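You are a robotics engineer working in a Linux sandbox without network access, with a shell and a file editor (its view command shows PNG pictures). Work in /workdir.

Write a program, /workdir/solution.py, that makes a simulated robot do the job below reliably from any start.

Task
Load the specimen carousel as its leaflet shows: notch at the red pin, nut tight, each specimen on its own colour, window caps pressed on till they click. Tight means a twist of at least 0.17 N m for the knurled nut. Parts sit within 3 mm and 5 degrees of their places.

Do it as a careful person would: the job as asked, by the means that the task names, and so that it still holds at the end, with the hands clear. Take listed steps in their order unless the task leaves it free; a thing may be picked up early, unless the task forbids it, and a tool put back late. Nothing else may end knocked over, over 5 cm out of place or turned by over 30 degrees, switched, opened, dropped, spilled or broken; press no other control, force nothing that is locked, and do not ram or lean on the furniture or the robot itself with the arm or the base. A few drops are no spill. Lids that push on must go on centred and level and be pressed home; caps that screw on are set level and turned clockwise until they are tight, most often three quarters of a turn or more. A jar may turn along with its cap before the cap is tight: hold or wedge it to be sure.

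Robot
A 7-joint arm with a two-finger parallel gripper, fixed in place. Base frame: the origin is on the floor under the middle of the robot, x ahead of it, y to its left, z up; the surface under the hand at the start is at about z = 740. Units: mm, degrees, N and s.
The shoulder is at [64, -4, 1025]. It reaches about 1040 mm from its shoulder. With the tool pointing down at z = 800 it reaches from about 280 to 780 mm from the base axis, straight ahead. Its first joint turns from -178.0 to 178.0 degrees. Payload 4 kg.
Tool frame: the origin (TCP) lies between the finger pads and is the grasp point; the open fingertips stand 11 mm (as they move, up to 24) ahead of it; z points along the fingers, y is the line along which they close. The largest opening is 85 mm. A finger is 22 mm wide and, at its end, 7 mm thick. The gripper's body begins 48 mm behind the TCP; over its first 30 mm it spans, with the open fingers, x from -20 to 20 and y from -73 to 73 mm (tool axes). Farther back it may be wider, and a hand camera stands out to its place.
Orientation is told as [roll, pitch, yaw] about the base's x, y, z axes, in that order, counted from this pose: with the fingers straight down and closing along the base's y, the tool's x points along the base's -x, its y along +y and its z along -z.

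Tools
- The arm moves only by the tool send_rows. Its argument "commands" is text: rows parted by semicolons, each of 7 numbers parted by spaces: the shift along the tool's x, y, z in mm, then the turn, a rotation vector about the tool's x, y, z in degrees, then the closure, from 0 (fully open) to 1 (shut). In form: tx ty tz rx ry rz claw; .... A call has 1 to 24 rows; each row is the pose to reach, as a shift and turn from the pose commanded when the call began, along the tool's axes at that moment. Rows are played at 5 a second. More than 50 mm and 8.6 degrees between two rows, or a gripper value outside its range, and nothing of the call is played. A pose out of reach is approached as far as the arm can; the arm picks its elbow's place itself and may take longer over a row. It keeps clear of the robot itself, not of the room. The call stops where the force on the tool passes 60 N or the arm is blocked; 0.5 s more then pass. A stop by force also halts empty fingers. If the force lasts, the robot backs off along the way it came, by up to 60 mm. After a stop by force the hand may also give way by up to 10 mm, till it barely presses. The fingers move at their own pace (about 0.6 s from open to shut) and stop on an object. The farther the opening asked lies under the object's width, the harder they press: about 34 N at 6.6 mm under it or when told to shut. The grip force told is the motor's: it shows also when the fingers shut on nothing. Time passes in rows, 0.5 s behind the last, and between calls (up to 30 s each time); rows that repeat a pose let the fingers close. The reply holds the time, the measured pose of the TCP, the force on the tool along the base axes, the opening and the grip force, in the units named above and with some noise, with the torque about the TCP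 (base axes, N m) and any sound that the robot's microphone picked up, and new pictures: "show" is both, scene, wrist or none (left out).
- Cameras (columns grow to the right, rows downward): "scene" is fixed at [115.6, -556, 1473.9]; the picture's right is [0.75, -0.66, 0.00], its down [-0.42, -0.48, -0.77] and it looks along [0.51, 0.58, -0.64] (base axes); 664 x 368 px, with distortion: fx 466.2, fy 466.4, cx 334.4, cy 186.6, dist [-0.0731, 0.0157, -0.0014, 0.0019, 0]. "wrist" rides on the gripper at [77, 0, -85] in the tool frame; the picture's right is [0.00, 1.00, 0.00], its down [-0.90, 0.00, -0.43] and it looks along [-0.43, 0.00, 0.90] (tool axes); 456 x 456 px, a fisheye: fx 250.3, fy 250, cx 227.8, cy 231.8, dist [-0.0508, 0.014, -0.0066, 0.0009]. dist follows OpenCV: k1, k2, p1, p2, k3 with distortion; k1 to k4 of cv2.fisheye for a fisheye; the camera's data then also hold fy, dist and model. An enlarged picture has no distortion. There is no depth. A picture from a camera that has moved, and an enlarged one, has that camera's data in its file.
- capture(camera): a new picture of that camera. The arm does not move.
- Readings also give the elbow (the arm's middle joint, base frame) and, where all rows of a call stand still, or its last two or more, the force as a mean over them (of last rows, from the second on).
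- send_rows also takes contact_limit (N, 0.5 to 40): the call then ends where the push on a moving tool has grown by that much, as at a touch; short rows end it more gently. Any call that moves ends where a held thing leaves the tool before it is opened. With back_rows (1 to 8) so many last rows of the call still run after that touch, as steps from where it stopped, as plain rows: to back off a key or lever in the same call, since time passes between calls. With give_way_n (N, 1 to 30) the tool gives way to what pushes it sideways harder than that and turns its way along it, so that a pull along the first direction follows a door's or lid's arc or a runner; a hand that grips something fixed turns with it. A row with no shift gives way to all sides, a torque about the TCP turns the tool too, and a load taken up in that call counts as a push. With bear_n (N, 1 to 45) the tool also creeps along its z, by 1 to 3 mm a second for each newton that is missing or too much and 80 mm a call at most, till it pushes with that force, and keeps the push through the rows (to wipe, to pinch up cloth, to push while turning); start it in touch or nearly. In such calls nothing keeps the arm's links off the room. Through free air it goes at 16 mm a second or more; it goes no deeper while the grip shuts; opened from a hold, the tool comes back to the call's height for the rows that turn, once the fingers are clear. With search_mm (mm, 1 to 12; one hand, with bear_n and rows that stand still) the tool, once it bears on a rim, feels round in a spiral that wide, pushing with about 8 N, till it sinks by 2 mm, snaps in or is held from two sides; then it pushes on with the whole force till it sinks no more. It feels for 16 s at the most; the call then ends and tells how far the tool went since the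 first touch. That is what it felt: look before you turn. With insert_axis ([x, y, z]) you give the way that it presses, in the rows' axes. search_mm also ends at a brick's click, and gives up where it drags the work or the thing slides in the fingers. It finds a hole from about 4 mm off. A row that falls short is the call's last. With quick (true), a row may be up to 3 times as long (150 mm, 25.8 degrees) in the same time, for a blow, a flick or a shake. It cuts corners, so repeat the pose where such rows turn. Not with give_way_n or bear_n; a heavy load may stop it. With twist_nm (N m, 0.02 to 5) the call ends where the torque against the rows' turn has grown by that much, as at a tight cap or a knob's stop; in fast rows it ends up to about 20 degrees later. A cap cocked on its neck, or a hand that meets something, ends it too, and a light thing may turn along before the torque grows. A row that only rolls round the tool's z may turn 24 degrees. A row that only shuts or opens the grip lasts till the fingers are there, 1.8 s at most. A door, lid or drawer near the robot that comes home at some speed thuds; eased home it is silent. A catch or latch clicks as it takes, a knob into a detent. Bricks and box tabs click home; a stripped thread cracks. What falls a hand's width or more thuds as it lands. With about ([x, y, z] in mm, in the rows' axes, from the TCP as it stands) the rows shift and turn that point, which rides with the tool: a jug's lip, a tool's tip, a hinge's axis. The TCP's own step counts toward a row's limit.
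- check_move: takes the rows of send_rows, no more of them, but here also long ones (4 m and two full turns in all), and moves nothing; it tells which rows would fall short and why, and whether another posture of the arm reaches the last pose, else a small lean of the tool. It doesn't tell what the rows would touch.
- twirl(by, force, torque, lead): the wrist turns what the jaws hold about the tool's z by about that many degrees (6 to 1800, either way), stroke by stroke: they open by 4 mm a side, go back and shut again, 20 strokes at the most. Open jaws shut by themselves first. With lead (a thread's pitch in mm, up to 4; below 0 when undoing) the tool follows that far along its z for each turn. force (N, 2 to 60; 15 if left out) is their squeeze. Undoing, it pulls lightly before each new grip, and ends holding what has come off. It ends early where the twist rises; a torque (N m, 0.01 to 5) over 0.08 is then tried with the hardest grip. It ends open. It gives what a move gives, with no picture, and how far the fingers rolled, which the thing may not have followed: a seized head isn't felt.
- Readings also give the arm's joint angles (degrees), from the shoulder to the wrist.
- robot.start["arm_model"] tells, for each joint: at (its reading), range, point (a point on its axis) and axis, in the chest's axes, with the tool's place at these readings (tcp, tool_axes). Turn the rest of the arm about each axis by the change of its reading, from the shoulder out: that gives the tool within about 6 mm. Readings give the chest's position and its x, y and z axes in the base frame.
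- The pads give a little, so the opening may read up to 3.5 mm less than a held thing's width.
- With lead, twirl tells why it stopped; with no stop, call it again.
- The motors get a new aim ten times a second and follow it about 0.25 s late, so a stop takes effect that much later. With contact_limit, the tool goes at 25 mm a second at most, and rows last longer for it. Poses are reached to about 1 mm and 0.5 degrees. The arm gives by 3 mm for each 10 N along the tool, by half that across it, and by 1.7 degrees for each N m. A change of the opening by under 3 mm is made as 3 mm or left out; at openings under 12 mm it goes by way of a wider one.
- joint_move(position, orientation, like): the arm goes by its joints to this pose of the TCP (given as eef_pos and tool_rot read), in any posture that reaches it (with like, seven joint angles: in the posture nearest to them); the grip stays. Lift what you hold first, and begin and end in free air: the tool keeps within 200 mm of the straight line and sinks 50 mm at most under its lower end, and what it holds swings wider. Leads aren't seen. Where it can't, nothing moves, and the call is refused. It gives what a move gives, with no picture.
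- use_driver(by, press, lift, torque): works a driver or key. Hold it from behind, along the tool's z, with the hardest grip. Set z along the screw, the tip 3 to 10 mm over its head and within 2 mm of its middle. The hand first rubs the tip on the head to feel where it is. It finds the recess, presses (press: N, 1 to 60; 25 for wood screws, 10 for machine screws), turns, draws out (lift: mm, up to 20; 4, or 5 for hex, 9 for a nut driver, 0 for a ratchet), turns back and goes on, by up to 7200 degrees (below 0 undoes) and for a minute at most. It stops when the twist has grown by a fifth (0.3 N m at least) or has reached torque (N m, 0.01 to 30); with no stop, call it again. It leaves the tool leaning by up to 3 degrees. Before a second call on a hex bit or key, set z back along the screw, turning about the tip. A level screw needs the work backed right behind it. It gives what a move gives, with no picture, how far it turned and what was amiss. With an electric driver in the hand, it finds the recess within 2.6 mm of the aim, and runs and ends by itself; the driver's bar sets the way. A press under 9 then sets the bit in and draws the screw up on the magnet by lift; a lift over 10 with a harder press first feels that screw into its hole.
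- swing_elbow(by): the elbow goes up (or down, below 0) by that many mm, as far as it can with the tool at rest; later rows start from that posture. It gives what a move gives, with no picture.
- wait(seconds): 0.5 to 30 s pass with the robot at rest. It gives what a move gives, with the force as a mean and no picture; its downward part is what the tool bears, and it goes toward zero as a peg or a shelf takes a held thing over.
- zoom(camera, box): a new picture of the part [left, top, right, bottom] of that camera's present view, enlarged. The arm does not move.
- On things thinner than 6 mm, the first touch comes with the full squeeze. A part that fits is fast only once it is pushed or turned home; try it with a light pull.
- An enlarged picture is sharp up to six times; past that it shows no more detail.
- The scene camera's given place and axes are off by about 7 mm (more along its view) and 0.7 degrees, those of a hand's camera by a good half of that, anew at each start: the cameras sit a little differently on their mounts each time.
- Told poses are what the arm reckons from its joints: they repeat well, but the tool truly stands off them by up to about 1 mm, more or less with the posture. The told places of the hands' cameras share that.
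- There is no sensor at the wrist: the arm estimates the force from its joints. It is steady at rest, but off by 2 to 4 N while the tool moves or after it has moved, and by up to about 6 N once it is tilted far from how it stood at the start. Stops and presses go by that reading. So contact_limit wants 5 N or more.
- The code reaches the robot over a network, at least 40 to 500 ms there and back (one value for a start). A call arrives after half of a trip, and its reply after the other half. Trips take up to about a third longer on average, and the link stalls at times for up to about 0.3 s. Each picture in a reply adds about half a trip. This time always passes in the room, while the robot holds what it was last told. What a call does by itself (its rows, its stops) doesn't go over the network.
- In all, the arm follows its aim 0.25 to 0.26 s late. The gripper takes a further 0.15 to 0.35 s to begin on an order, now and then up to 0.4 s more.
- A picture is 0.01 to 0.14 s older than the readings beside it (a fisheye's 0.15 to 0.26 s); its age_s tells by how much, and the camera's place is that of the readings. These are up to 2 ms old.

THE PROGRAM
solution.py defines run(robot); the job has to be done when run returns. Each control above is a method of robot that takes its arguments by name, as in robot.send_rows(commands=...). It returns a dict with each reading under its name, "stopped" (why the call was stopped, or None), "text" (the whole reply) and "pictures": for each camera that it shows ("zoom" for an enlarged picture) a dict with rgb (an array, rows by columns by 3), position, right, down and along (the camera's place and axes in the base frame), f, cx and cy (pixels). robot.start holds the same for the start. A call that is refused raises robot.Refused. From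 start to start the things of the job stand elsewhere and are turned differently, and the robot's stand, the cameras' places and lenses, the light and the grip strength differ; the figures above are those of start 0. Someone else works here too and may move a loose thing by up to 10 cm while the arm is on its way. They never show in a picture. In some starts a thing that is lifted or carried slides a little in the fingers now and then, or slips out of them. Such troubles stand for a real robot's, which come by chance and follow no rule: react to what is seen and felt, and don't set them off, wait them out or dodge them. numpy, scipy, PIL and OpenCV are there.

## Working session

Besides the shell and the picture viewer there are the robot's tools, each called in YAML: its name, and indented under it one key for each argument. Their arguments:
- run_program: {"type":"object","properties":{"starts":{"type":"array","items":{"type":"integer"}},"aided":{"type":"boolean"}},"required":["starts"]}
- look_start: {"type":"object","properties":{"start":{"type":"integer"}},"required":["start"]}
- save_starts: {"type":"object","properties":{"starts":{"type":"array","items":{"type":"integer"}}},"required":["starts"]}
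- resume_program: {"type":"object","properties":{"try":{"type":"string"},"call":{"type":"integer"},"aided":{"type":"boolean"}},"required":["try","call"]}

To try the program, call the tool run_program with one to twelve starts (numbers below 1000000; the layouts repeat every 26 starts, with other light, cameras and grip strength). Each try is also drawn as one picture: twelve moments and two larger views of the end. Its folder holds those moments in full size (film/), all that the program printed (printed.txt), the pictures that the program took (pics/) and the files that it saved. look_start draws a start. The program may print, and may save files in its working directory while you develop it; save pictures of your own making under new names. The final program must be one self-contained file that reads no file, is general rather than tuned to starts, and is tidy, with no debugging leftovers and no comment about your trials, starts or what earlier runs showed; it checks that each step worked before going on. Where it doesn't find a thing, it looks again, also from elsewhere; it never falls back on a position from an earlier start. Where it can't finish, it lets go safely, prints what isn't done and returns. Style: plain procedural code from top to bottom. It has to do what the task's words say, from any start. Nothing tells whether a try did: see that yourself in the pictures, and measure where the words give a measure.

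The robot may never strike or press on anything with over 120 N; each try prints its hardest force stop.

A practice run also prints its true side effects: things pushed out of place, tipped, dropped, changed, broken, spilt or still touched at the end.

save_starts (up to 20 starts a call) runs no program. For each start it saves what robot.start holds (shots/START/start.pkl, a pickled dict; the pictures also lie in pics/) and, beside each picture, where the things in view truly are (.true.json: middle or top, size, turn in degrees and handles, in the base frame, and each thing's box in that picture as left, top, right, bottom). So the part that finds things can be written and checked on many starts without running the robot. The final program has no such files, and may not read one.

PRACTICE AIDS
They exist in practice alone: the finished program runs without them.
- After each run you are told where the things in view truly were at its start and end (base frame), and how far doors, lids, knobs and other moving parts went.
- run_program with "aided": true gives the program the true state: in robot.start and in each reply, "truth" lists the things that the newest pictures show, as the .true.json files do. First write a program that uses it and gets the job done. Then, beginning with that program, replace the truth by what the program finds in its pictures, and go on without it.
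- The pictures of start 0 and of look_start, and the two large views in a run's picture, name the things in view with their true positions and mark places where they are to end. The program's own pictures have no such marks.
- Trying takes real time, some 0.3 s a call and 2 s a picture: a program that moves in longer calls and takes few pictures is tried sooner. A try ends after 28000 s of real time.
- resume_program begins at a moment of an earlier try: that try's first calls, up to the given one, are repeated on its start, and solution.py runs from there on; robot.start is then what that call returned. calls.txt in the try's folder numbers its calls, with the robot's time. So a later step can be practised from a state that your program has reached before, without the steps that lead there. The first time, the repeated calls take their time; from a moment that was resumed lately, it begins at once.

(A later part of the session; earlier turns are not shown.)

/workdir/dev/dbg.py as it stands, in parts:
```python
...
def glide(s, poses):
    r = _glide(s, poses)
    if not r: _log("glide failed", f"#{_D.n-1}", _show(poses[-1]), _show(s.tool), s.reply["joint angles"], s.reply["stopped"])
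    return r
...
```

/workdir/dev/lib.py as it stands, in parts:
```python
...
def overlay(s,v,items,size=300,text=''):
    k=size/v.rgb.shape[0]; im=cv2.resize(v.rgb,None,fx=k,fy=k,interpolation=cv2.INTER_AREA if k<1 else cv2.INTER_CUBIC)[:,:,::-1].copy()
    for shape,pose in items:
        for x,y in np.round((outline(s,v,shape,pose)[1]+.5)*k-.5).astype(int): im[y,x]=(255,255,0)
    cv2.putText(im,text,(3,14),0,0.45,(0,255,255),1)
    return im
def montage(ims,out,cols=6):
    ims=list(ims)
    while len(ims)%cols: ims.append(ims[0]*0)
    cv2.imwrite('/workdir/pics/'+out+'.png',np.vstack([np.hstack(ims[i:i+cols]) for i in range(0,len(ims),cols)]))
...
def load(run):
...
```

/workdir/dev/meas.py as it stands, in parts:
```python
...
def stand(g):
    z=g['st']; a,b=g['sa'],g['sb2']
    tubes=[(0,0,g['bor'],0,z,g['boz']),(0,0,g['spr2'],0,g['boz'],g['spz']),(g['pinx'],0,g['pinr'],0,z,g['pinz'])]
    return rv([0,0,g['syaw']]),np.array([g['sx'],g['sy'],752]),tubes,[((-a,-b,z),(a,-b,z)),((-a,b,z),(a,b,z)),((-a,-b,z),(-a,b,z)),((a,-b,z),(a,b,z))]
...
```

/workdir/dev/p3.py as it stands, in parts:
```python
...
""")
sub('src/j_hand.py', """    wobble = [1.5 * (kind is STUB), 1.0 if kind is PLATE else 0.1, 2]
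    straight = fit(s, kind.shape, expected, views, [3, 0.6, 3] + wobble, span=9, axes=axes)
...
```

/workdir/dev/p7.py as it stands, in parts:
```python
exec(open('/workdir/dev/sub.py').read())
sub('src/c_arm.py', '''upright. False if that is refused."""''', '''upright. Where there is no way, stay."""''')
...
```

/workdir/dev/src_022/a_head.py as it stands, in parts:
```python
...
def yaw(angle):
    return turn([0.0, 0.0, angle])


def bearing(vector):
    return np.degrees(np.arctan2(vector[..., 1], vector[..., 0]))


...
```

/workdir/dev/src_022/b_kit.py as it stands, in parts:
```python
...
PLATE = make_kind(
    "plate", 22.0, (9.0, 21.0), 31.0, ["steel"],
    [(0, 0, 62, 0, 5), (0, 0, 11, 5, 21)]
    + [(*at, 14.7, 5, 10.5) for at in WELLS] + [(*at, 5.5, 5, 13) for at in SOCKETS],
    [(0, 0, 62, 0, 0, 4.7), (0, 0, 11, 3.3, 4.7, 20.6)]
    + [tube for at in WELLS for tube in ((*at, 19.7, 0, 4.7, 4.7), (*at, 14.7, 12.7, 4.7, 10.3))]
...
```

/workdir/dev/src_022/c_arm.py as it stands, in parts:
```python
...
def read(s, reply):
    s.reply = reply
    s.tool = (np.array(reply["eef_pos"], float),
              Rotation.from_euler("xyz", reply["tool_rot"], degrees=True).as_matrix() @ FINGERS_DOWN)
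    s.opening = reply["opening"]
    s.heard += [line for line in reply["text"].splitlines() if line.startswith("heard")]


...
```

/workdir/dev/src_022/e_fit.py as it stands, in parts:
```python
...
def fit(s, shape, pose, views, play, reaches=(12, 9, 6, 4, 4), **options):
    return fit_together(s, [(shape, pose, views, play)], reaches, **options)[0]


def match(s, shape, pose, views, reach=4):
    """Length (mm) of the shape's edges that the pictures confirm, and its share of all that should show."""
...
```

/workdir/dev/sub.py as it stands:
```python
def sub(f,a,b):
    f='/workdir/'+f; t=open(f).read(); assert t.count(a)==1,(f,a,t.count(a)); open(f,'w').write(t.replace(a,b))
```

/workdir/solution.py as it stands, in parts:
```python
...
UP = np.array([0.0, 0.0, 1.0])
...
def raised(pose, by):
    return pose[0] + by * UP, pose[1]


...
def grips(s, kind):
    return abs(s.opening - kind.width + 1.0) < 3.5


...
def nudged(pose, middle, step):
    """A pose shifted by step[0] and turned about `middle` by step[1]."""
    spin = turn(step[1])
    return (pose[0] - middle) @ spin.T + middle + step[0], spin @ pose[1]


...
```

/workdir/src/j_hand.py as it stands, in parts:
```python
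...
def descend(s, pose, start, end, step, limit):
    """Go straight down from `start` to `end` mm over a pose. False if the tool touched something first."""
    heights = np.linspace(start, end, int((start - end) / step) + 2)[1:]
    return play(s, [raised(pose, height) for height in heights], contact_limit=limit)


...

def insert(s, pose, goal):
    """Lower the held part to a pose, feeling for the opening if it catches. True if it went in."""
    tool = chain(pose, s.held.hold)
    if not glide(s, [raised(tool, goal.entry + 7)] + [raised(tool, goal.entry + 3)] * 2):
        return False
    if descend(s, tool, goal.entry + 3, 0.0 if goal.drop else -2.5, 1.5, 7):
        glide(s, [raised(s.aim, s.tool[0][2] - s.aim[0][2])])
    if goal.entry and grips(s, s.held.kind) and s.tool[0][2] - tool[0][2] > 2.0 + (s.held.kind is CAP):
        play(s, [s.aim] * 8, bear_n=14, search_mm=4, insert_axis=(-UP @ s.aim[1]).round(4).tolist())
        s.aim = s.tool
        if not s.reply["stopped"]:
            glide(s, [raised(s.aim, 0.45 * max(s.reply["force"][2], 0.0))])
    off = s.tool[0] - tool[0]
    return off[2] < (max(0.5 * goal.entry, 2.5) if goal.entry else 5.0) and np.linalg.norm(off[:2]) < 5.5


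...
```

View /workdir/runs/029_start76/pics/094_zoom.png

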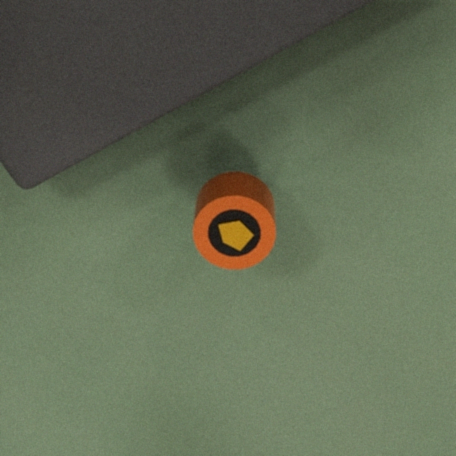

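```bash
cd /workdir && cat > /tmp/v.py <<'E'
import pickle, cv2, numpy as np
L = pickle.load(open('runs/029_start76/log.pkl','rb'))
st, ca = L['stand'], L['carousel']
b=lambda v: np.degrees(np.arctan2(v[1],v[0]))
print('stand', st[0], b(st[1][:,0]), 'board', b(L['board'][1][:,0]), 'car', ca[0], b(ca[1][:,0]))
ims=[]
for v in L['views']:
    if v.n in (89,95,104,107,175,185):
        im=cv2.imdecode(v.rgb,1); ims.append(im[:,:,::-1])
        if hasattr(v,'held'): print(v.n, [b(p[1][:,0]) for p in v.held[1:]], [p[0] for p in v.held[1:]])
print(len(ims), ims[0].shape)
cv2.imwrite('/tmp/m.png', np.vstack([np.hstack(ims[:3]), np.hstack(ims[3:6])]))
E
python /tmp/v.py; cat runs/029_start76/printed.txt | tail -5 | cut -c1-600
```

```text
stand [651.46349165   0.83690782 751.99999966] -0.02976914560745065 board -0.15352138439483717 car [6.51743801e+02 3.82333345e-01 7.80043498e+02] -1.360421749155156
95 [np.float64(-0.299998674225331), np.float64(-0.8625798932130742)] [array([6.51313591e+02, 6.43838707e-01, 8.22985806e+02]), array([650.75176032,   1.49691926, 822.95264744])]
175 [np.float64(0.19999867422601142), np.float64(-3.07763810785413)] [array([6.51376262e+02, 1.80655812e-01, 8.22744502e+02]), array([651.29157265,   1.11207986, 822.60664023])]
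6 (456, 456, 3)
The carousel is loaded.
t=1760 202:search(plate); 218:looks_home(plate); 218:confirm(plate plate); 294:search(plate); 311:looks_home(plate); 311:confirm(plate plate); 662:search(mount); 684:INJECT(mount); 769:INJECT(mount); 819:INJECT(mount); 982:INJECT(cap); 1188:INJECT(cap); 1317:INJECT(stub); 1377:INJECT(stub)
```

View /tmp/m.png

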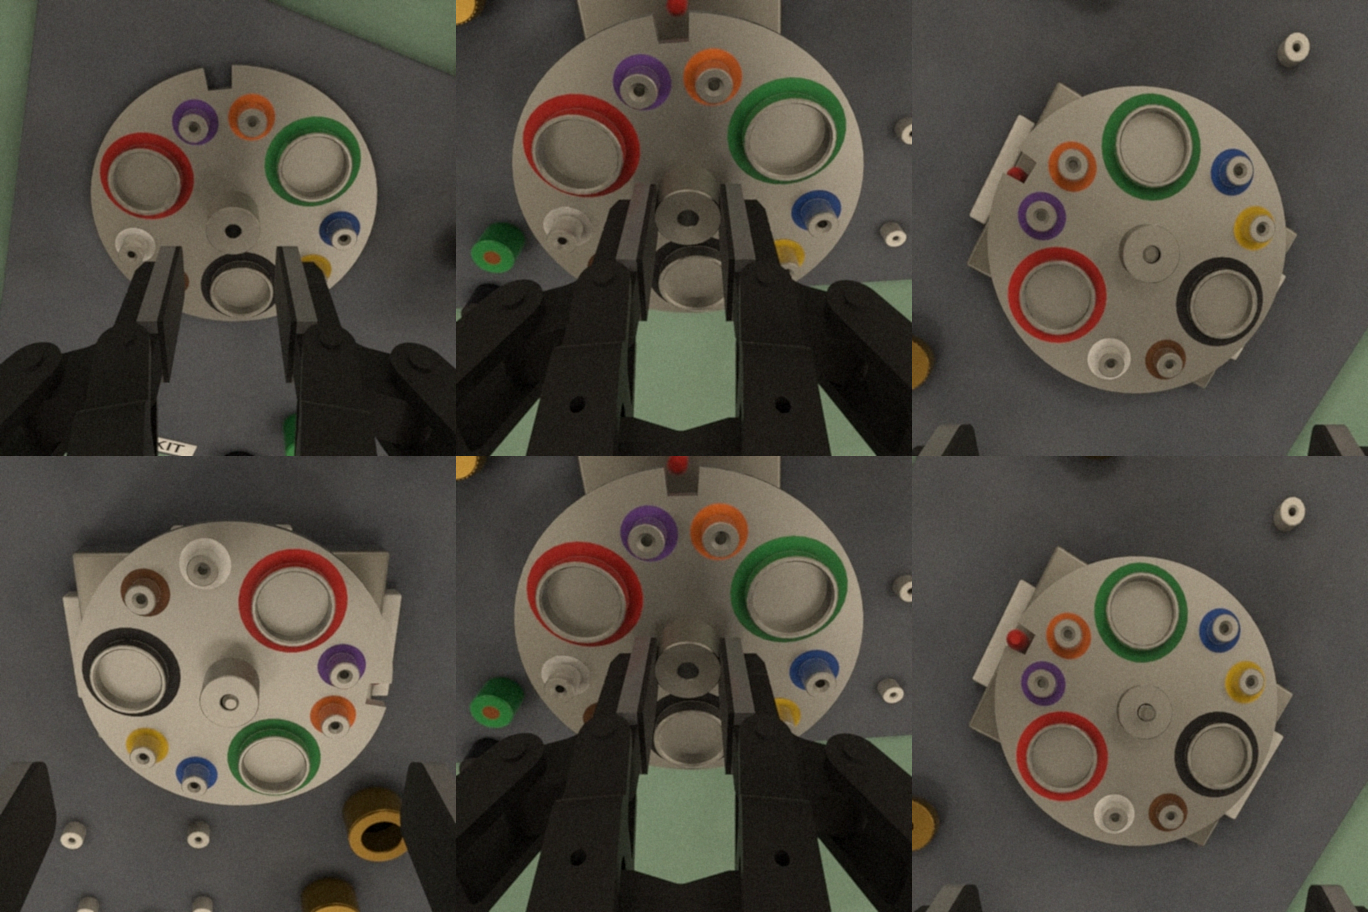

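save_starts:
  starts: [76]

```text
shots/76: start.pkl, pics/000_scene.true.json, pics/000_wrist.true.json
```

```bash
cd /workdir && cat src/e_fit.py; grep -h "carousel shift" runs/02[3569]_start*/trace.txt -m1 | cut -c1-120
```

```text
# ---------------------------------------------------------------- fitting shapes to pictures

def in_sight(tubes, points, camera):
    """Which points no tube hides from the camera; all in the tubes' frame."""
    x, y, radius, bore, bottom, top = tubes.T
    ray = camera - points + 1e-6
    dx, dy, square = points[:, :1] - x, points[:, 1:2] - y, ray[:, :1] ** 2 + ray[:, 1:2] ** 2
    nearest = -(dx * ray[:, :1] + dy * ray[:, 1:2]) / square
    miss = dx ** 2 + dy ** 2 - nearest ** 2 * square
    outer = np.sqrt(np.maximum((radius - 0.15) ** 2 - miss, 0) / square)
    inner = np.sqrt(np.maximum((bore + 0.15) ** 2 * (bore > 0) - miss, 0) / square)
    a, b = (bottom + 0.05 - points[:, 2:]) / ray[:, 2:], (top - 0.05 - points[:, 2:]) / ray[:, 2:]
    first = np.maximum(np.maximum(np.minimum(a, b), nearest - outer), 0)
    last = np.minimum(np.maximum(a, b), nearest + outer)
    return ~((first < last) & ((first < nearest - inner) | (last > nearest + inner))).any(axis=1)


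def outline(s, view, shape, pose):
    """A shape's visible edges: points in space, pixels, normals in the picture, lengths, pixels to the mm."""
    camera = eye(s, view)
    seen_from = inward(pose, camera[0])
    x, y, radius, z, side = shape.flanks.T
    dx, dy = seen_from[0] - x, seen_from[1] - y
    angle = np.arctan2(dy, dx) + side * np.arccos(np.minimum(radius / np.hypot(dx, dy + 1e-9), 1))
    points = np.vstack([shape.points, np.c_[x + radius * np.cos(angle), y + radius * np.sin(angle), z]])
    steps = np.vstack([shape.steps, np.tile(shape.spacing * UP, (len(z), 1))])
    keep = in_sight(shape.tubes, points, seen_from)
    points, steps = outward(pose, points[keep]), steps[keep] @ pose[1].T
    if shape.loose and (tubes := seated_tubes(s)):
        walls = np.array([tube for tube in tubes if tube[5] > tube[4]])
        keep = in_sight(walls, inward(s.carousel, points), inward(s.carousel, camera[0]))
        points, steps = points[keep], steps[keep]
    local = inward(camera, points)
    pixels = to_pixels(view, local)
    run = to_pixels(view, local + 0.1 * steps @ camera[1]) - pixels + 1e-9
    scale = view.f[0] / np.maximum(local[:, 2], 1.0)
    column, row = np.clip(pixels, 0, np.array(view.hidden.shape[::-1]) - 1).astype(int).T
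    keep = ~view.hidden[row, column]
    return (points[keep], pixels[keep], unit(run[keep]) @ [[0, 1], [-1, 0]],
            (10 * np.linalg.norm(run, axis=1) / scale)[keep], scale[keep])


def smoothed(view):
    """The picture with its dark tones stretched and its grain taken out."""
    if view.smooth is None:
        view.smooth = cv2.GaussianBlur(np.sqrt(view.rgb.astype(np.float32) + 4) * 20, (0, 0), 1.0)
    return view.smooth


def edge_maps(view):
    """For each of 12 directions, where a picture at a third of its size has an edge that faces that way."""
    if view.maps is None:
        small = cv2.resize(smoothed(view), None, fx=1 / 3, fy=1 / 3, interpolation=cv2.INTER_AREA)
        slope = (cv2.Scharr(small, -1, 1, 0) + 1j * cv2.Scharr(small, -1, 0, 1)) / 32
        tensor = (slope ** 2).sum(axis=2)
        size = np.abs(tensor)
        strength = size / (size + 25.0)
        maps = [strength * np.maximum(np.cos(np.angle(tensor) - k * np.pi / 6), 0) ** 3 for k in range(12)]
        view.maps = np.array([np.pad(cv2.GaussianBlur(cv2.dilate(m, None) + m, (0, 0), 0.8) / 2, 60) for m in maps],
                             np.float32)
    return view.maps


def best_shift(view, pixels, normals, lengths, span):
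    """Slide an outline over the picture by up to `span` pixels. Gives the best score and its shift."""
    half = int(min(span / 3 + 1, 59))
    windows = np.lib.stride_tricks.sliding_window_view(edge_maps(view), (2 * half + 1,) * 2, axis=(1, 2))
    facing = np.round(np.arctan2(normals[:, 1], normals[:, 0]) * 12 / np.pi).astype(int) % 12
    column, row = (np.round((pixels - 1) / 3).astype(int) + 60 - half).T
    scores = np.tensordot(lengths.astype(np.float32), windows[facing, row, column], 1)
    i, j = np.unravel_index(scores.argmax(), scores.shape)
    return scores[i, j] - 0.4 * lengths.sum(), 3.0 * (np.array([j, i]) - half)


def edges_across(view, pixels, normals, reach):
    """Offset (pixels) and clearness (0 to 1) of the likeliest edge within `reach` pixels along each normal."""
    offsets = np.arange(-reach - 1.5, reach + 1.6, 0.5)
    line = pixels[:, None] + normals[:, None] * offsets[:, None]
    beside = 1.5 * normals[:, None, ::-1] * [1, -1]
    profile = sum(sample(smoothed(view), line + k * beside) for k in (-1, 0, 1)) / 3
    slope = np.linalg.norm(profile[:, 4:] - profile[:, :-4], axis=2) / 2
    offsets = offsets[3:-3]
    before, at, after = slope[:, :-2], slope[:, 1:-1], slope[:, 2:]
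    merit = np.where((at > before) & (at >= after), np.sqrt(at), 0) * (1 - 0.7 * (offsets / reach) ** 2)
    pick = np.arange(len(pixels)), merit.argmax(axis=1)
    shift = 0.25 * (before - after)[pick] / np.minimum((before + after - 2 * at)[pick], -1e-6)
    return offsets[pick[1]] + np.clip(shift, -0.5, 0.5), np.clip(at[pick] / 3.0 - 0.5, 0, 1) * (merit[pick] > 0)


def evidence(s, view, shape, pose, reach, whole=False):
    """Edge points, their pull in space, how far off the picture has them (mm), how sure that is, their lengths.

    Each point looks for its own edge within `reach` pixels, or the `whole` outline slides that many mm.
    """
    points, pixels, normals, lengths, scale = outline(s, view, shape, pose)
    if not len(points):
        return points, points, lengths, lengths, lengths
    camera = eye(s, view)
    local = inward(camera, points)
    pull = np.c_[normals, -(normals * local[:, :2]).sum(axis=1) / local[:, 2]] @ camera[1].T
    if whole:
        shift = best_shift(view, pixels, normals, lengths, reach * scale.mean())[1] / scale.mean()
        own = fit(s, shape, (pose[0] + camera[1][:, :2] @ shift, pose[1]), [view], [6, 6, 6, 0, 0, 0], (12, 9, 6))
        return points, pull, pull @ (own[0] - pose[0]), np.full(len(points), 1.0), lengths
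    offsets, clear = edges_across(view, pixels, normals, reach)
    sure = clear / (1 + (3 * offsets / reach) ** 2) / (0.1 + (reach / scale / 3) ** 2)
    return points, pull, offsets / scale, sure, lengths


def nudged(pose, middle, step):
    """A pose shifted by step[0] and turned about `middle` by step[1]."""
    spin = turn(step[1])
    return (pose[0] - middle) @ spin.T + middle + step[0], spin @ pose[1]


def fit_together(s, things, reaches, span=0.0, axes=np.eye(3), calibrate=False):
    """Move things, each (shape, pose, views, play), onto their edges in the views. Gives the poses.

    `play` is how far a thing may stray, as shifts along and turns about the axes. With `span` the outlines
    first slide as a whole. With `calibrate` the hand camera's mounting is fitted along with them.
    """
    poses = [thing[1] for thing in things]
    plays = [thing[3] for thing in things] + [MOUNT_PLAY * calibrate]
    stiffness = np.maximum(np.concatenate(plays), 1e-4) ** -2.0
    total = np.zeros(len(stiffness))
    total[-6:] = calibrate * np.r_[s.mount[0], turn_of(s.mount[1])]
    for reach, whole in [(span, True)] * bool(span) + [(reach, False) for reach in reaches]:
        normal, target, middles = np.diag(stiffness), -stiffness * total, []
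        for k, (shape, _, views, _) in enumerate(things):
            middles.append(outward(poses[k], shape.tubes[:, 5].max() / 2 * UP))
            for view in views:
                camera = eye(s, view)
                points, pull, gaps, sure, lengths = evidence(s, view, shape, poses[k], reach, whole)
                rows = np.zeros((len(points), len(total)))
                rows[:, 6 * k:6 * k + 6] = np.c_[pull @ axes, np.radians(np.cross(points - middles[k], pull)) @ axes]
                rows[:, -6:] = -np.c_[pull @ camera[1], np.radians(np.cross(points - camera[0], pull)) @ camera[1]]
                weights = sure * np.minimum(lengths, 1.5)
                normal += rows.T @ (rows * weights[:, None])
                target += rows.T @ (gaps * weights)
        step = np.linalg.solve(normal, target)
        total += step
        poses = [nudged(pose, middle, own.reshape(2, 3) @ axes.T)
                 for pose, middle, own in zip(poses, middles, step.reshape(-1, 6))]
        s.mount = chain(s.mount, (step[-6:-3], turn(step[-3:])))
    return poses


def fit(s, shape, pose, views, play, reaches=(12, 9, 6, 4, 4), **options):
    return fit_together(s, [(shape, pose, views, play)], reaches, **options)[0]


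def match(s, shape, pose, views, reach=4):
    """Length (mm) of the shape's edges that the pictures confirm, and its share of all that should show."""
    found = expected = 0.0
    for view in views:
        _, pixels, normals, lengths, _ = outline(s, view, shape, pose)
        if len(pixels):
            offsets, clear = edges_across(view, pixels, normals, reach)
            found += (lengths * clear * (1 - 0.5 * (offsets / reach) ** 2)).sum()
            expected += lengths.sum()
    return found, found / max(expected, 1.0)


def merit(found, share):
    """Confirmed edges count for a pose, and missing ones against it."""
    return found * (1 - 0.55 / max(share, 0.01))


  301.4     carousel shift [0.41, 0.43, 0.14] yaw -0.00 at [ 0.4  0.4 28.1] share 7025 0.95
  224.4     carousel shift [0.36, -0.06, 0.1] yaw -0.77 at [ 0.4 -0.1 28.1] share 6874 0.93
  309.3     carousel shift [0.18, -0.39, -0.04] yaw 0.17 at [ 0.2 -0.4 28. ] share 7052 0.96
  221.8     carousel shift [0.32, -0.09, -0.06] yaw -0.97 at [ 0.3 -0.1 27.9] share 7049 0.95
  203.1     carousel shift [0.58, -0.36, -0.04] yaw -0.24 at [ 0.7  0.2 28. ] share 6948 0.94
  225.2     carousel shift [0.5, -0.04, 0.07] yaw 0.34 at [ 0.5 -0.  28.1] share 6966 0.94
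  200.1     carousel shift [0.44, -0.08, 0.28] yaw -0.42 at [ 0.4 -0.1 28.3] share 7001 0.95
  202.5     carousel shift [-0.02, -0.47, 0.06] yaw 1.43 at [-0.  -0.5 28.1] share 7055 0.95
  220.6     carousel shift [0.37, -0.31, 0.15] yaw -0.13 at [ 0.4 -0.3 28.2] share 7051 0.95
  569.5     carousel shift [0.39, 0.22, 0.03] yaw 0.05 at [ 0.4  0.2 28. ] share 7105 0.96
  272.8     carousel shift [0.48, -0.09, 0.2] yaw -0.35 at [ 0.5 -0.1 28.2] share 7044 0.96
  277.4     carousel shift [0.44, 0.17, 0.04] yaw -0.22 at [ 0.4  0.2 28. ] share 6991 0.94
  198.5     carousel shift [0.47, -0.15, 0.02] yaw -0.51 at [ 0.4  0.2 28. ] share 7024 0.95
  220.0     carousel shift [0.37, 0.33, 0.09] yaw -1.49 at [ 0.4  0.3 28.1] share 7054 0.95
  398.3     carousel shift [0.44, -0.04, 0.05] yaw -1.02 at [ 0.4 -0.  28.1] share 6955 0.94
```

```bash
cd /workdir && python -c "
import json
for t in json.load(open('shots/76/pics/000_scene.true.json')) if isinstance(json.load(open('shots/76/pics/000_scene.true.json')),list) else json.load(open('shots/76/pics/000_scene.true.json')).get('things',[]):
    if 'stand' in t['name'] or 'plate' in t['name'] or 'board' in t['name']: print(t)
"; head -c 600 shots/76/pics/000_scene.true.json; grep -h "hold shift" runs/02[3569]_start*/trace.txt -m1 | cut -c1-140; cat dev/lib.py | head -60
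```

```text
{'name': 'carousel plate', 'centre': [704.0, 215.0, 762.0], 'size': [124.0, 124.0, 21.0], 'yaw': -65.0, 'tilt': 0, 'foot_top_z': [752.0, 773.0], 'box': [293, 124, 339, 153]}
{'name': 'loading stand', 'centre': [652.0, 0.0, 781.0], 'size': [90.0, 130.0, 59.0], 'yaw': -90.0, 'tilt': 0, 'foot_top_z': [752.0, 811.0], 'box': [316, 167, 381, 212]}
{'name': 'carousel kit board', 'centre': [652.0, 0.0, 750.0], 'size': [620.0, 270.0, 21.0], 'yaw': -90.0, 'tilt': 0, 'foot_top_z': [740.0, 761.0], 'box': [240, 113, 483, 313]}
{"time_s": 0.0, "things": [{"name": "carousel plate", "centre": [704.0, 215.0, 762.0], "size": [124.0, 124.0, 21.0], "yaw": -65.0, "tilt": 0, "foot_top_z": [752.0, 773.0], "box": [293, 124, 339, 153]}, {"name": "polished mount", "centre": [528.0, 149.0, 761.0], "size": [25.0, 25.0, 18.0], "yaw": -118.0, "tilt": 0, "foot_top_z": [752.0, 770.0], "box": [268, 169, 278, 180]}, {"name": "polished mount", "centre": [577.0, 125.0, 761.0], "size": [25.0, 25.0, 18.0], "yaw": -90.0, "tilt": 0, "foot_top_z": [752.0, 770.0], "box": [289, 166, 299, 177]}, {"name": "polished mount", "centre": [503.0, 282.0,  272.1     hold shift [0.03, 0.71, 0.16] turn [ 0.   0.5 -0. ] share 0.86  err[-1.  -1.   0.4] ttilt 0 
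  198.0     hold shift [0.5, -0.78, 0.26] turn [ 0.   0.5 -0.1] share 0.84  err[-0.6  0.6  0.2] ttilt 0 
  281.6     hold shift [-0.23, 0.75, 0.23] turn [-0.   0.4  0. ] share 0.88  err[ 0.2 -0.3 -0.4] ttilt 0 
  194.6     hold shift [-0.03, -0.81, 0.29] turn [-0.   0.7  0.1] share 0.85  err[0.5 0.5 0.4] ttilt 0 
  175.4     hold shift [-0.39, -0.18, 0.1] turn [-0.   0.4  0.1] share 0.83  err[-0.8  0.5  0.5] ttilt 1 
  195.3     hold shift [0.35, 1.01, 0.1] turn [-0.   0.3  0.1] share 0.85  err[ 0.  -1.1 -0.2] ttilt 1 
  174.6     hold shift [-0.09, -0.83, -0.1] turn [ 0.  -0.3 -0.5] share 0.87  err[-0.2  0.7  0.1] ttilt 1 
  174.7     hold shift [0.63, 0.8, 0.12] turn [ 0.   0.4 -0.4] share 0.88  err[-0.1 -1.3 -0.1] ttilt 0 
  192.9     hold shift [-0.41, -0.9, 0.01] turn [ 0.   0.  -0.1] share 0.85  err[-0.1  0.7 -0.4] ttilt 1 
  539.2     hold shift [0.3, 0.15, 0.08] turn [ 0.   0.2 -0.3] share 0.80  err[ 0.3 -0.1 -0.3] ttilt 1 
  247.8     hold shift [-0.62, 0.38, -0.01] turn [-0.   0.1  0.1] share 0.87  err[-0.3 -0.3 -0.1] ttilt 0 
  245.9     hold shift [0.22, 0.23, 0.18] turn [ 0.   0.8 -0.3] share 0.83  err[ 0.5 -0.9  0.6] ttilt 0 
  173.1     hold shift [0.02, 0.31, 0.11] turn [ 0.   0.4 -0.2] share 0.87  err[ 0.1 -0.2 -0.1] ttilt 1 
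  192.2     hold shift [-0.32, 0.18, -0.0] turn [0.  0.6 0.1] share 0.85  err[-0.3 -0.2  0.2] ttilt 0 
  185.7     hold shift [-0.73, -0.8, 0.03] turn [-0.   0.5  0.6] share 0.87  err[-1.4  0.5 -0.5] ttilt 0 
import glob,pickle,json,sys,time
for _f in sorted(glob.glob('/workdir/src/*.py')): exec(compile(open(_f).read(),_f,'exec'))
def fake(start):
    s=SimpleNamespace(robot=SimpleNamespace(start=start),heard=[],seats=[],failed=[],held=None,parts=[],mount=(np.zeros(3),np.eye(3)))
    read(s,start); measure_arm(s); s.wrist=make_view(s,start['pictures']['wrist']); return s
def load8(st):
    d=pickle.load(open(f'/workdir/runs/008_start{st}/log.pkl','rb'))
    s=fake(pickle.load(open(f'/workdir/shots/{st}/start.pkl','rb')))
    for _,v,_ in d['log']: v.smooth=v.maps=None; hide(s,v,finger_solids(v))
    return s,d
def overlay(s,v,items,size=300,text=''):
    k=size/v.rgb.shape[0]; im=cv2.resize(v.rgb,None,fx=k,fy=k,interpolation=cv2.INTER_AREA if k<1 else cv2.INTER_CUBIC)[:,:,::-1].copy()
    for shape,pose in items:
        for x,y in np.round((outline(s,v,shape,pose)[1]+.5)*k-.5).astype(int): im[y,x]=(255,255,0)
    cv2.putText(im,text,(3,14),0,0.45,(0,255,255),1)
    return im
def montage(ims,out,cols=6):
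    ims=list(ims)
    while len(ims)%cols: ims.append(ims[0]*0)
    cv2.imwrite('/workdir/pics/'+out+'.png',np.vstack([np.hstack(ims[i:i+cols]) for i in range(0,len(ims),cols)]))
np.set_printoptions(precision=2,suppress=True,linewidth=160)

def load(run):
    d=pickle.load(open(f'/workdir/runs/{run}/log.pkl','rb'))
    s=fake(pickle.load(open(f'/workdir/shots/0/start.pkl','rb')))
    s.views={}
    for k,x in d.items():
        if k!='views': setattr(s,k,x)
    for v in d['views']:
        v.rgb=cv2.imdecode(v.rgb,1); hide(s,v,finger_solids(v)); s.views[v.n]=v
    return s
def mkpart(kind,pose,seated=False): return SimpleNamespace(kind=kind,pose=pose,tones=np.zeros(len(kind.colours)),hold=None,gap=4.5,seated=seated)
def seat_all(s,upto):
    s.seats=make_seats(PLATE,[(0,0)],0.0,[0])+make_seats(NUT,[(0,0)],NUT_SEAT,[0])+make_seats(MOUNT,WELLS,WELL_SEAT,range(3))+make_seats(CAP,WELLS,WELL_SEAT,range(3))+make_seats(STUB,SOCKETS,SOCKET_SEAT,range(6))
    s.parts=[]
    for i,seat in enumerate(s.seats):
        if i in upto:
            p=mkpart(seat.kind,None); s.parts.append(p); occupy(s,seat,p)
```

```bash
cd /workdir && cat > /tmp/t.py <<'E'
exec(open('/workdir/dev/lib.py').read())
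s=load('029_start76')
for n in (95,175):
    v=s.views[n]; p0=v.held[1]; p1=v.held[2]
    for a in (-8,-6,-4,-2,0,2,4,6,8):
        p=(p1[0], yaw(a)@p1[1])
        q=fit(s,PLATE.shape,p,[v],[0.7,0.6,0.05,1,1,2],span=3.5)
        print(n,a,'start %.2f'%bearing(p[1][:,0]),'%.2f'%match(s,PLATE.shape,p,[v])[1],'-> %.2f'%bearing(q[1][:,0]),q[0],'%.0f %.3f'%match(s,PLATE.shape,q,[v]))
v=s.views[89]
for a in (19,21,23,25,27,29,31):
    p=(np.array([703.5,215.3,752.]),yaw(a)); q=fit(s,PLATE.shape,p,[v],[3,3,0.05,0,0,3],span=6)
    print(a,'-> %.2f'%bearing(q[1][:,0]),q[0],'%.0f %.3f'%match(s,PLATE.shape,q,[v]))
ims=[overlay(s,s.views[n],[(PLATE.shape,s.views[n].held[2])],700) for n in (95,175)]
montage(ims,'plate76',2)
E
python /tmp/t.py
```

```text
95 -8 start -8.86 0.65 -> -6.82 [650.55   1.61 822.95] 1266 0.691
95 -6 start -6.86 0.68 -> -5.69 [650.64   1.51 822.96] 1299 0.708
95 -4 start -4.86 0.73 -> -1.61 [650.68   1.59 822.96] 1668 0.900
95 -2 start -2.86 0.78 -> -0.93 [650.74   1.5  822.93] 1717 0.927
95 0 start -0.86 0.93 -> -0.92 [650.74   1.49 822.93] 1715 0.927
95 2 start 1.14 0.79 -> -0.91 [650.73   1.49 822.93] 1715 0.927
95 4 start 3.14 0.73 -> 1.27 [650.64   1.7  822.94] 1459 0.785
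95 6 start 5.14 0.69 -> 3.63 [650.65   1.62 822.94] 1348 0.727
95 8 start 7.14 0.64 -> 5.36 [650.63   1.61 822.95] 1266 0.689
175 -8 start -11.08 0.65 -> -9.44 [651.1    1.18 822.58] 1285 0.693
175 -6 start -9.08 0.70 -> -7.85 [651.14   1.08 822.57] 1352 0.732
175 -4 start -7.08 0.74 -> -4.41 [651.17   1.09 822.58] 1610 0.872
175 -2 start -5.08 0.82 -> -3.29 [651.3    1.15 822.48] 1729 0.934
175 0 start -3.08 0.93 -> -3.28 [651.3    1.14 822.49] 1731 0.934
175 2 start -1.08 0.78 -> -3.25 [651.29   1.13 822.48] 1726 0.931
175 4 start 0.92 0.72 -> -0.55 [651.18   1.2  822.55] 1408 0.761
175 6 start 2.92 0.69 -> 1.54 [651.14   1.24 822.56] 1328 0.709
175 8 start 4.92 0.64 -> 3.64 [651.14   1.32 822.57] 1266 0.675
19 -> 20.67 [702.98 215.24 751.97] 1577 0.773
21 -> 24.21 [702.88 215.33 751.98] 1891 0.927
23 -> 24.94 [702.82 215.26 751.99] 1916 0.944
25 -> 24.95 [702.82 215.26 751.99] 1916 0.944
27 -> 24.96 [702.82 215.25 751.98] 1914 0.943
29 -> 26.26 [702.93 215.35 751.96] 1795 0.888
31 -> 29.09 [702.91 215.36 751.98] 1591 0.794
```

View /workdir/pics/plate76.png

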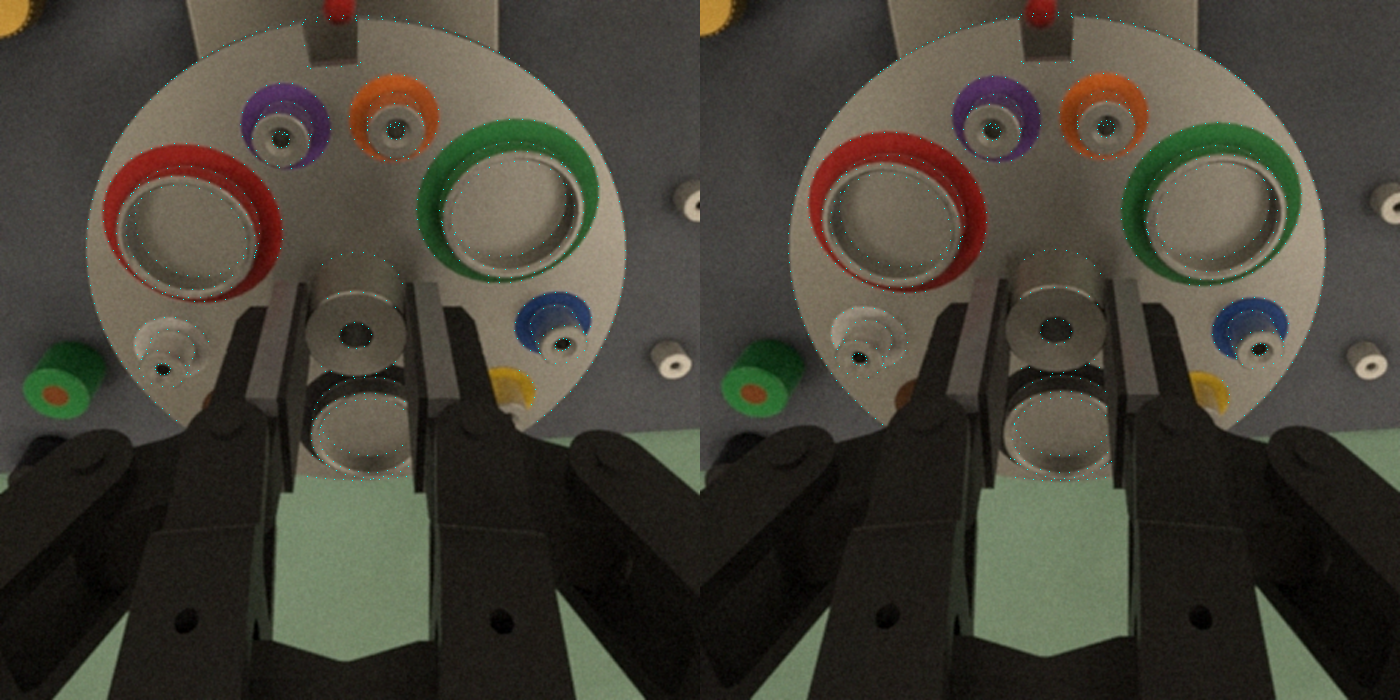

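```bash
cd /workdir && sed -n '92,104p' runs/029_start76/calls.txt | cut -c1-330; sed -n '134,142p' runs/029_start76/calls.txt | cut -c1-330; awk '$1>=260 && $1<=296' runs/029_start76/trace.txt | cut -c1-420; cat src/h_plan.py | head -90
```

```text
92 182.2 s send_rows
93 185.7 s send_rows
94 185.7 s zoom
95 187.4 s send_rows
96 192.2 s send_rows
97 201.5 s send_rows
98 202.6 s send_rows
99 204.0 s send_rows
100 208.6 s send_rows
101 208.6 s zoom
102 211.3 s send_rows
103 211.4 s zoom
104 217.0 s send_rows
134 279.5 s zoom
135 281.2 s send_rows
136 285.9 s send_rows
137 294.3 s send_rows
138 295.7 s send_rows
139 297.1 s send_rows
140 301.8 s send_rows
141 301.9 s zoom
142 304.6 s send_rows
  271.7     match 1911 0.94 b[-2.6  0.  36.7] tilt 3.8@-177 [v129]
  271.7     #130 send_rows {'contact_limit': 10} p [649.0, 0.2, 835.9] F [-0.8, 0.8, 1.3] open 31.7 q [-4, 47, -8, 76, 7, 54, -4] 
  273.4     #131 send_rows {'contact_limit': 8} p [648.6, 0.2, 825.2] F [-0.5, 1.3, 1.1] open 31.7 q [-4, 48, -8, 77, 7, 52, -4] 
  277.8   = True (pick) 
  277.8   put  ([651.5   0.8 780. ] lean 180) goal(final=True entry=31.0 drop=0.0 b[-2.2  0.5 28. ] tilt 0.0@-74)
  279.4     measure_hold 
  279.4     = [v135 False] (measure_hold) 
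  279.4     hold shift [-0.03, -0.65, 0.12] turn [-0.   0.2  0.3] share 0.87  err[-1.5  0.7 -0.4] ttilt 1 
  279.4     has_room  ([651.6   0.2 816.7] lean 0) -> True  
  279.4     insert  ([651.5   0.8 780. ] lean 180) goal(final=True entry=31.0 drop=0.0 b[-2.2  0.5 28. ] tilt 0.0@-74)
  281.2       #137 send_rows {'contact_limit': 7} p [650.7, 0.1, 825.5] F [-0.8, 1.5, -0.9] open 21.1 q [-4, 50, -8, 71, 8, 60, 0] stopped in row 20: touch
  285.9       #138 send_rows {'bear_n': 14, 'search_mm': 4, 'insert_axis': [0.0035, -0.0017, 1.0]} p [649.7, 0.2, 824.3] F [-0.7, 1.3, 1.4] open 21.1 q [-4, 49, -8, 74, 8, 55, 0] the tool went since the first touch: [-1.2, -0.1, -1.0] | stopped in row 8: it sank and bears again, or is held from two sides; the commanded pose is now the measured one
  294.3     = True (insert) 
  294.3   = True (put) 
# ---------------------------------------------------------------- choosing a grip

SPINS = np.array([yaw(angle) for angle in range(0, 360, 5)])
MARGINS, CRAMPED = (1, 2, 3, 4), np.array([np.inf, 6.0, 2.0, 0.6, 0.0])
PICK_GAPS, RELEASE_GAP = (4.5, 2.0), 2.5
DEAREST = 120.0


def band_of(kind):
    return np.outer(np.arange(*kind.band, 0.5) + 0.25, UP)


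def pad_contact(kind, hold):
    """How well the pads cover each point of a part's band."""
    x, _, z = inward(hold, band_of(kind)).T
    return np.clip(np.minimum(fingertip(kind.width) - z, 11 - np.abs(x)), 0, 4)


def holds_for(kind):
    """The ways in which the pads can take a part, as (cost, tool pose in the part's frame), the best first."""
    tip, holds = fingertip(kind.width), []
    for pitch in [0, 180] + [side * pitch for pitch in (10, 20, 30, 45, 60, 90, 120, 135, 155) for side in (-1, 1)]:
        axes = turn([0.0, pitch, 0.0]) @ FINGERS_DOWN
        for across in np.arange(-10.0, 10.5, 2.5):
            for depth in (-5, -3, -1, 0, 1, 2, 3, 5, 7):
                hold = (np.mean(kind.band) * UP - axes @ [across, 0, tip - depth], axes)
                contact = pad_contact(kind, hold).sum() / 8
                corner = outward(hold, [[-11, 0, tip], [11, 0, tip]])[:, 2].min()
                if contact > 1.4 and (kind is not PLATE or corner > 11.4):
                    weakness = max(10 - contact, 0) * 0.7 + 8 * (contact < 3)
                    holds.append((weakness + abs(across) / 4 + abs(depth) / 50, hold))
    return sorted(holds, key=lambda entry: entry[0])


def setbacks(s, tools):
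    """A surcharge on each of a stack of tool poses for every grip like it that has failed."""
    return sum(3.0 * (np.linalg.norm(tools[0] - at, axis=1) < 5) * (np.abs(tools[1][..., 1] @ axes[:, 1]) > 0.93)
               for at, axes in s.failed)


def grip_costs(s, maps, cloud, pose, hold, per_degree, limit):
    """What it costs to hold a part at a pose, for each spin about its axis; infinite from `limit` on."""
    turns = pose[1] @ SPINS
    tools = (pose[0] + turns @ hold[0], turns @ hold[1])
    lean, skew = angle_between(tools[1][..., 2], -UP), np.abs(angle_between(tools[1][..., 1], UP) - 90)
    costs = np.where((lean < 62) & (skew < 12), lean * per_degree + skew / 2, np.inf)
    if costs.min() < limit:
        costs += np.maximum(strain(s, tools), strain(s, raised(tools, 45.0))) + setbacks(s, tools)
    for points in (cloud[cloud[:, 2] > 5], cloud):
        live = costs < limit
        cramped = CRAMPED[(headroom(s, maps, points, (tools[0][live], tools[1][live])) > 0).sum(axis=0)]
        costs[live] += cramped if points is cloud else np.where(costs[live] + cramped < limit, 0, np.inf)
    return np.where(costs < limit, costs, np.inf)


def make_goal(pose, entry=0.0, cost=0.0, drop=0.0, final=False):
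    """A place for a part: it sinks in there by `entry`, and is let go `drop` above where it comes to rest."""
    return SimpleNamespace(pose=raised(pose, drop), entry=entry - drop if entry else 0.0, cost=cost + drop / 2,
                           drop=drop, final=final)


def margin_maps(s, part):
    heights = relief(s, all_but(s, part))
    return np.array([grown(heights, margin) for margin in MARGINS])


def finger_sweep(kind, gap):
    return np.vstack([hand_points(kind.width), hand_points(kind.width + 2 * gap)])


def direct_move(s, part, pose, goals):
    """The cheapest way to take a part from a pose to one of the goals: (cost, hold, its pose there, goal)."""
    kind, best = part.kind, (DEAREST, None, None, None)
    maps, picking, releasing = margin_maps(s, part), finger_sweep(kind, part.gap), finger_sweep(kind, RELEASE_GAP)
    for own, hold in holds_for(kind):
        limit = best[0] - own - min(goal.cost for goal in goals)
        if limit <= 0:
            break
        taking = own + grip_costs(s, maps, picking, pose, hold, 1 / 15, limit)
        square = np.allclose(hold[0][:2], 0) and np.allclose(hold[1], FINGERS_DOWN)
        for goal in goals:
            limit = best[0] - taking.min() - goal.cost
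            if limit > 0 and (square or not (goal.final and kind is NUT)):
                leaving = grip_costs(s, maps, releasing, goal.pose, hold, 1 / 6 if goal.entry else 1 / 15, limit)
                i, j = [(taking + leaving).argmin()] * 2 if kind is PLATE else [taking.argmin(), leaving.argmin()]
                if taking[i] + leaving[j] + goal.cost < best[0]:
                    best = (taking[i] + leaving[j] + goal.cost, chain((np.zeros(3), SPINS[i]), hold),
                            (goal.pose[0], goal.pose[1] @ SPINS[j] @ SPINS[i].T), goal)
    return best
```

```bash
cd /workdir && grep -l "search(plate)" runs/0[12]*/printed.txt; cp -r src dev/src_029 && python - <<'E'
exec(open('/workdir/dev/sub.py').read())
sub('src/j_hand.py', '''def insert(s, pose, goal):
''', '''def lower(s, tool, start, end):
    """Descend gently till the held part rests on something, and take the push off it."""
    if descend(s, tool, start, end, 1.5, 7):
        glide(s, [raised(s.aim, s.tool[0][2] - s.aim[0][2])])


def feel_for_pin(s, home):
    """While the plate on the spindle rests on the pin, try it turned a little more either way."""
    tool = raised(s.tool, home - s.tool[0][2])
    for angle in (2.5, -2.5, 5.0, -5.0, 7.5, -7.5):
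        turned = nudged(tool, s.stand[0], [0 * UP, angle * UP])
        if 2.5 < s.tool[0][2] - home < 15.0 and grips(s, PLATE) and glide(s, [raised(tool, 15), raised(turned, 15)]):
            lower(s, turned, 15, -2.5)


def insert(s, pose, goal):
''')
sub('src/j_hand.py', '''    if descend(s, tool, goal.entry + 3, 0.0 if goal.drop else -2.5, 1.5, 7):
        glide(s, [raised(s.aim, s.tool[0][2] - s.aim[0][2])])
''', '''    lower(s, tool, goal.entry + 3, 0.0 if goal.drop else -2.5)
''')
sub('src/j_hand.py', '''    off = s.tool[0] - tool[0]
    return off[2]''', '''    if goal.final and s.held.kind is PLATE:
        feel_for_pin(s, tool[0][2])
    off = s.tool[0] - tool[0]
    return off[2]''')
E
python dev/build.py dev/dbg.py; grep -c inject solution.py; cat dev/build.py
```

```text
runs/016_start13/printed.txt
runs/029_start76/printed.txt
0
import sys,glob
parts=sorted(glob.glob('/workdir/src/*.py'))
open('/workdir/solution.py','w').write('\n\n\n'.join(open(f).read().strip('\n') for f in parts+sys.argv[1:])+'\n')
```

run_program:
  starts: [76]
  aided: true

```text
start 76: the program ran to its end; ended at 920 s after 380 calls; force stops 0; side effects: none; picture: runs/031_start76/film.png
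truly, at the start (base frame, mm): carousel plate middle [704.0, 215.0, 762.0], turned -65.0 degrees; polished mount middle [528.0, 149.0, 761.0], turned -118.0 degrees; polished mount middle [577.0, 125.0, 761.0], turned -90.0 degrees; polished mount middle [503.0, 282.0, 754.0], turned 25.0 degrees; tall stub middle [638.0, -334.0, 749.0], turned 69.0 degrees; tall stub middle [817.0, -150.0, 749.0], turned 50.0 degrees; tall stub middle [545.0, -330.0, 749.0], turned 114.0 degrees; tall stub middle [472.0, -178.0, 749.0], turned -178.0 degrees; tall stub middle [601.0, -192.0, 761.0], turned -88.0 degrees; tall stub middle [777.0, 99.0, 761.0], turned -146.0 degrees; knurled nut middle [722.0, 100.0, 760.0], turned -90.0 degrees; window cap middle [729.0, -103.0, 762.0], turned 146.0 degrees; window cap middle [709.0, -171.0, 762.0], turned -124.0 degrees; window cap middle [739.0, -319.0, 758.0], turned 154.0 degrees; loading stand middle [652.0, 0.0, 781.0], turned -90.0 degrees; carousel kit board middle [652.0, 0.0, 750.0], turned -90.0 degrees
truly, at the end (base frame, mm): carousel plate middle [652.0, 0.0, 790.0], turned -91.0 degrees; polished mount middle [612.0, 1.0, 794.0], turned -139.0 degrees; polished mount middle [672.0, -35.0, 794.0], turned -111.0 degrees; polished mount middle [672.0, 34.0, 794.0], turned -154.0 degrees; tall stub middle [618.0, -33.0, 795.0], turned 20.0 degrees; tall stub middle [639.0, -46.0, 795.0], turned 53.0 degrees; tall stub middle [694.0, -12.0, 795.0], turned -112.0 degrees; tall stub middle [694.0, 10.0, 795.0], turned 171.0 degrees; tall stub middle [640.0, 47.0, 795.0], turned -69.0 degrees; tall stub middle [618.0, 34.0, 795.0], turned -96.0 degrees; knurled nut middle [652.0, 0.0, 809.0], turned 53.0 degrees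; window cap middle [672.0, 34.0, 795.0], turned 90.0 degrees; window cap middle [671.0, -35.0, 795.0], turned -45.0 degrees; window cap middle [612.0, 0.0, 795.0], turned -96.0 degrees; loading stand middle [652.0, 0.0, 781.0], turned -90.0 degrees; carousel kit board middle [652.0, 0.0, 750.0], turned -90.0 degrees
The carousel is loaded.
t=920 549:search(mount); 636:row 4: left ; 677:find_again(cap); 710:row 4: left
```

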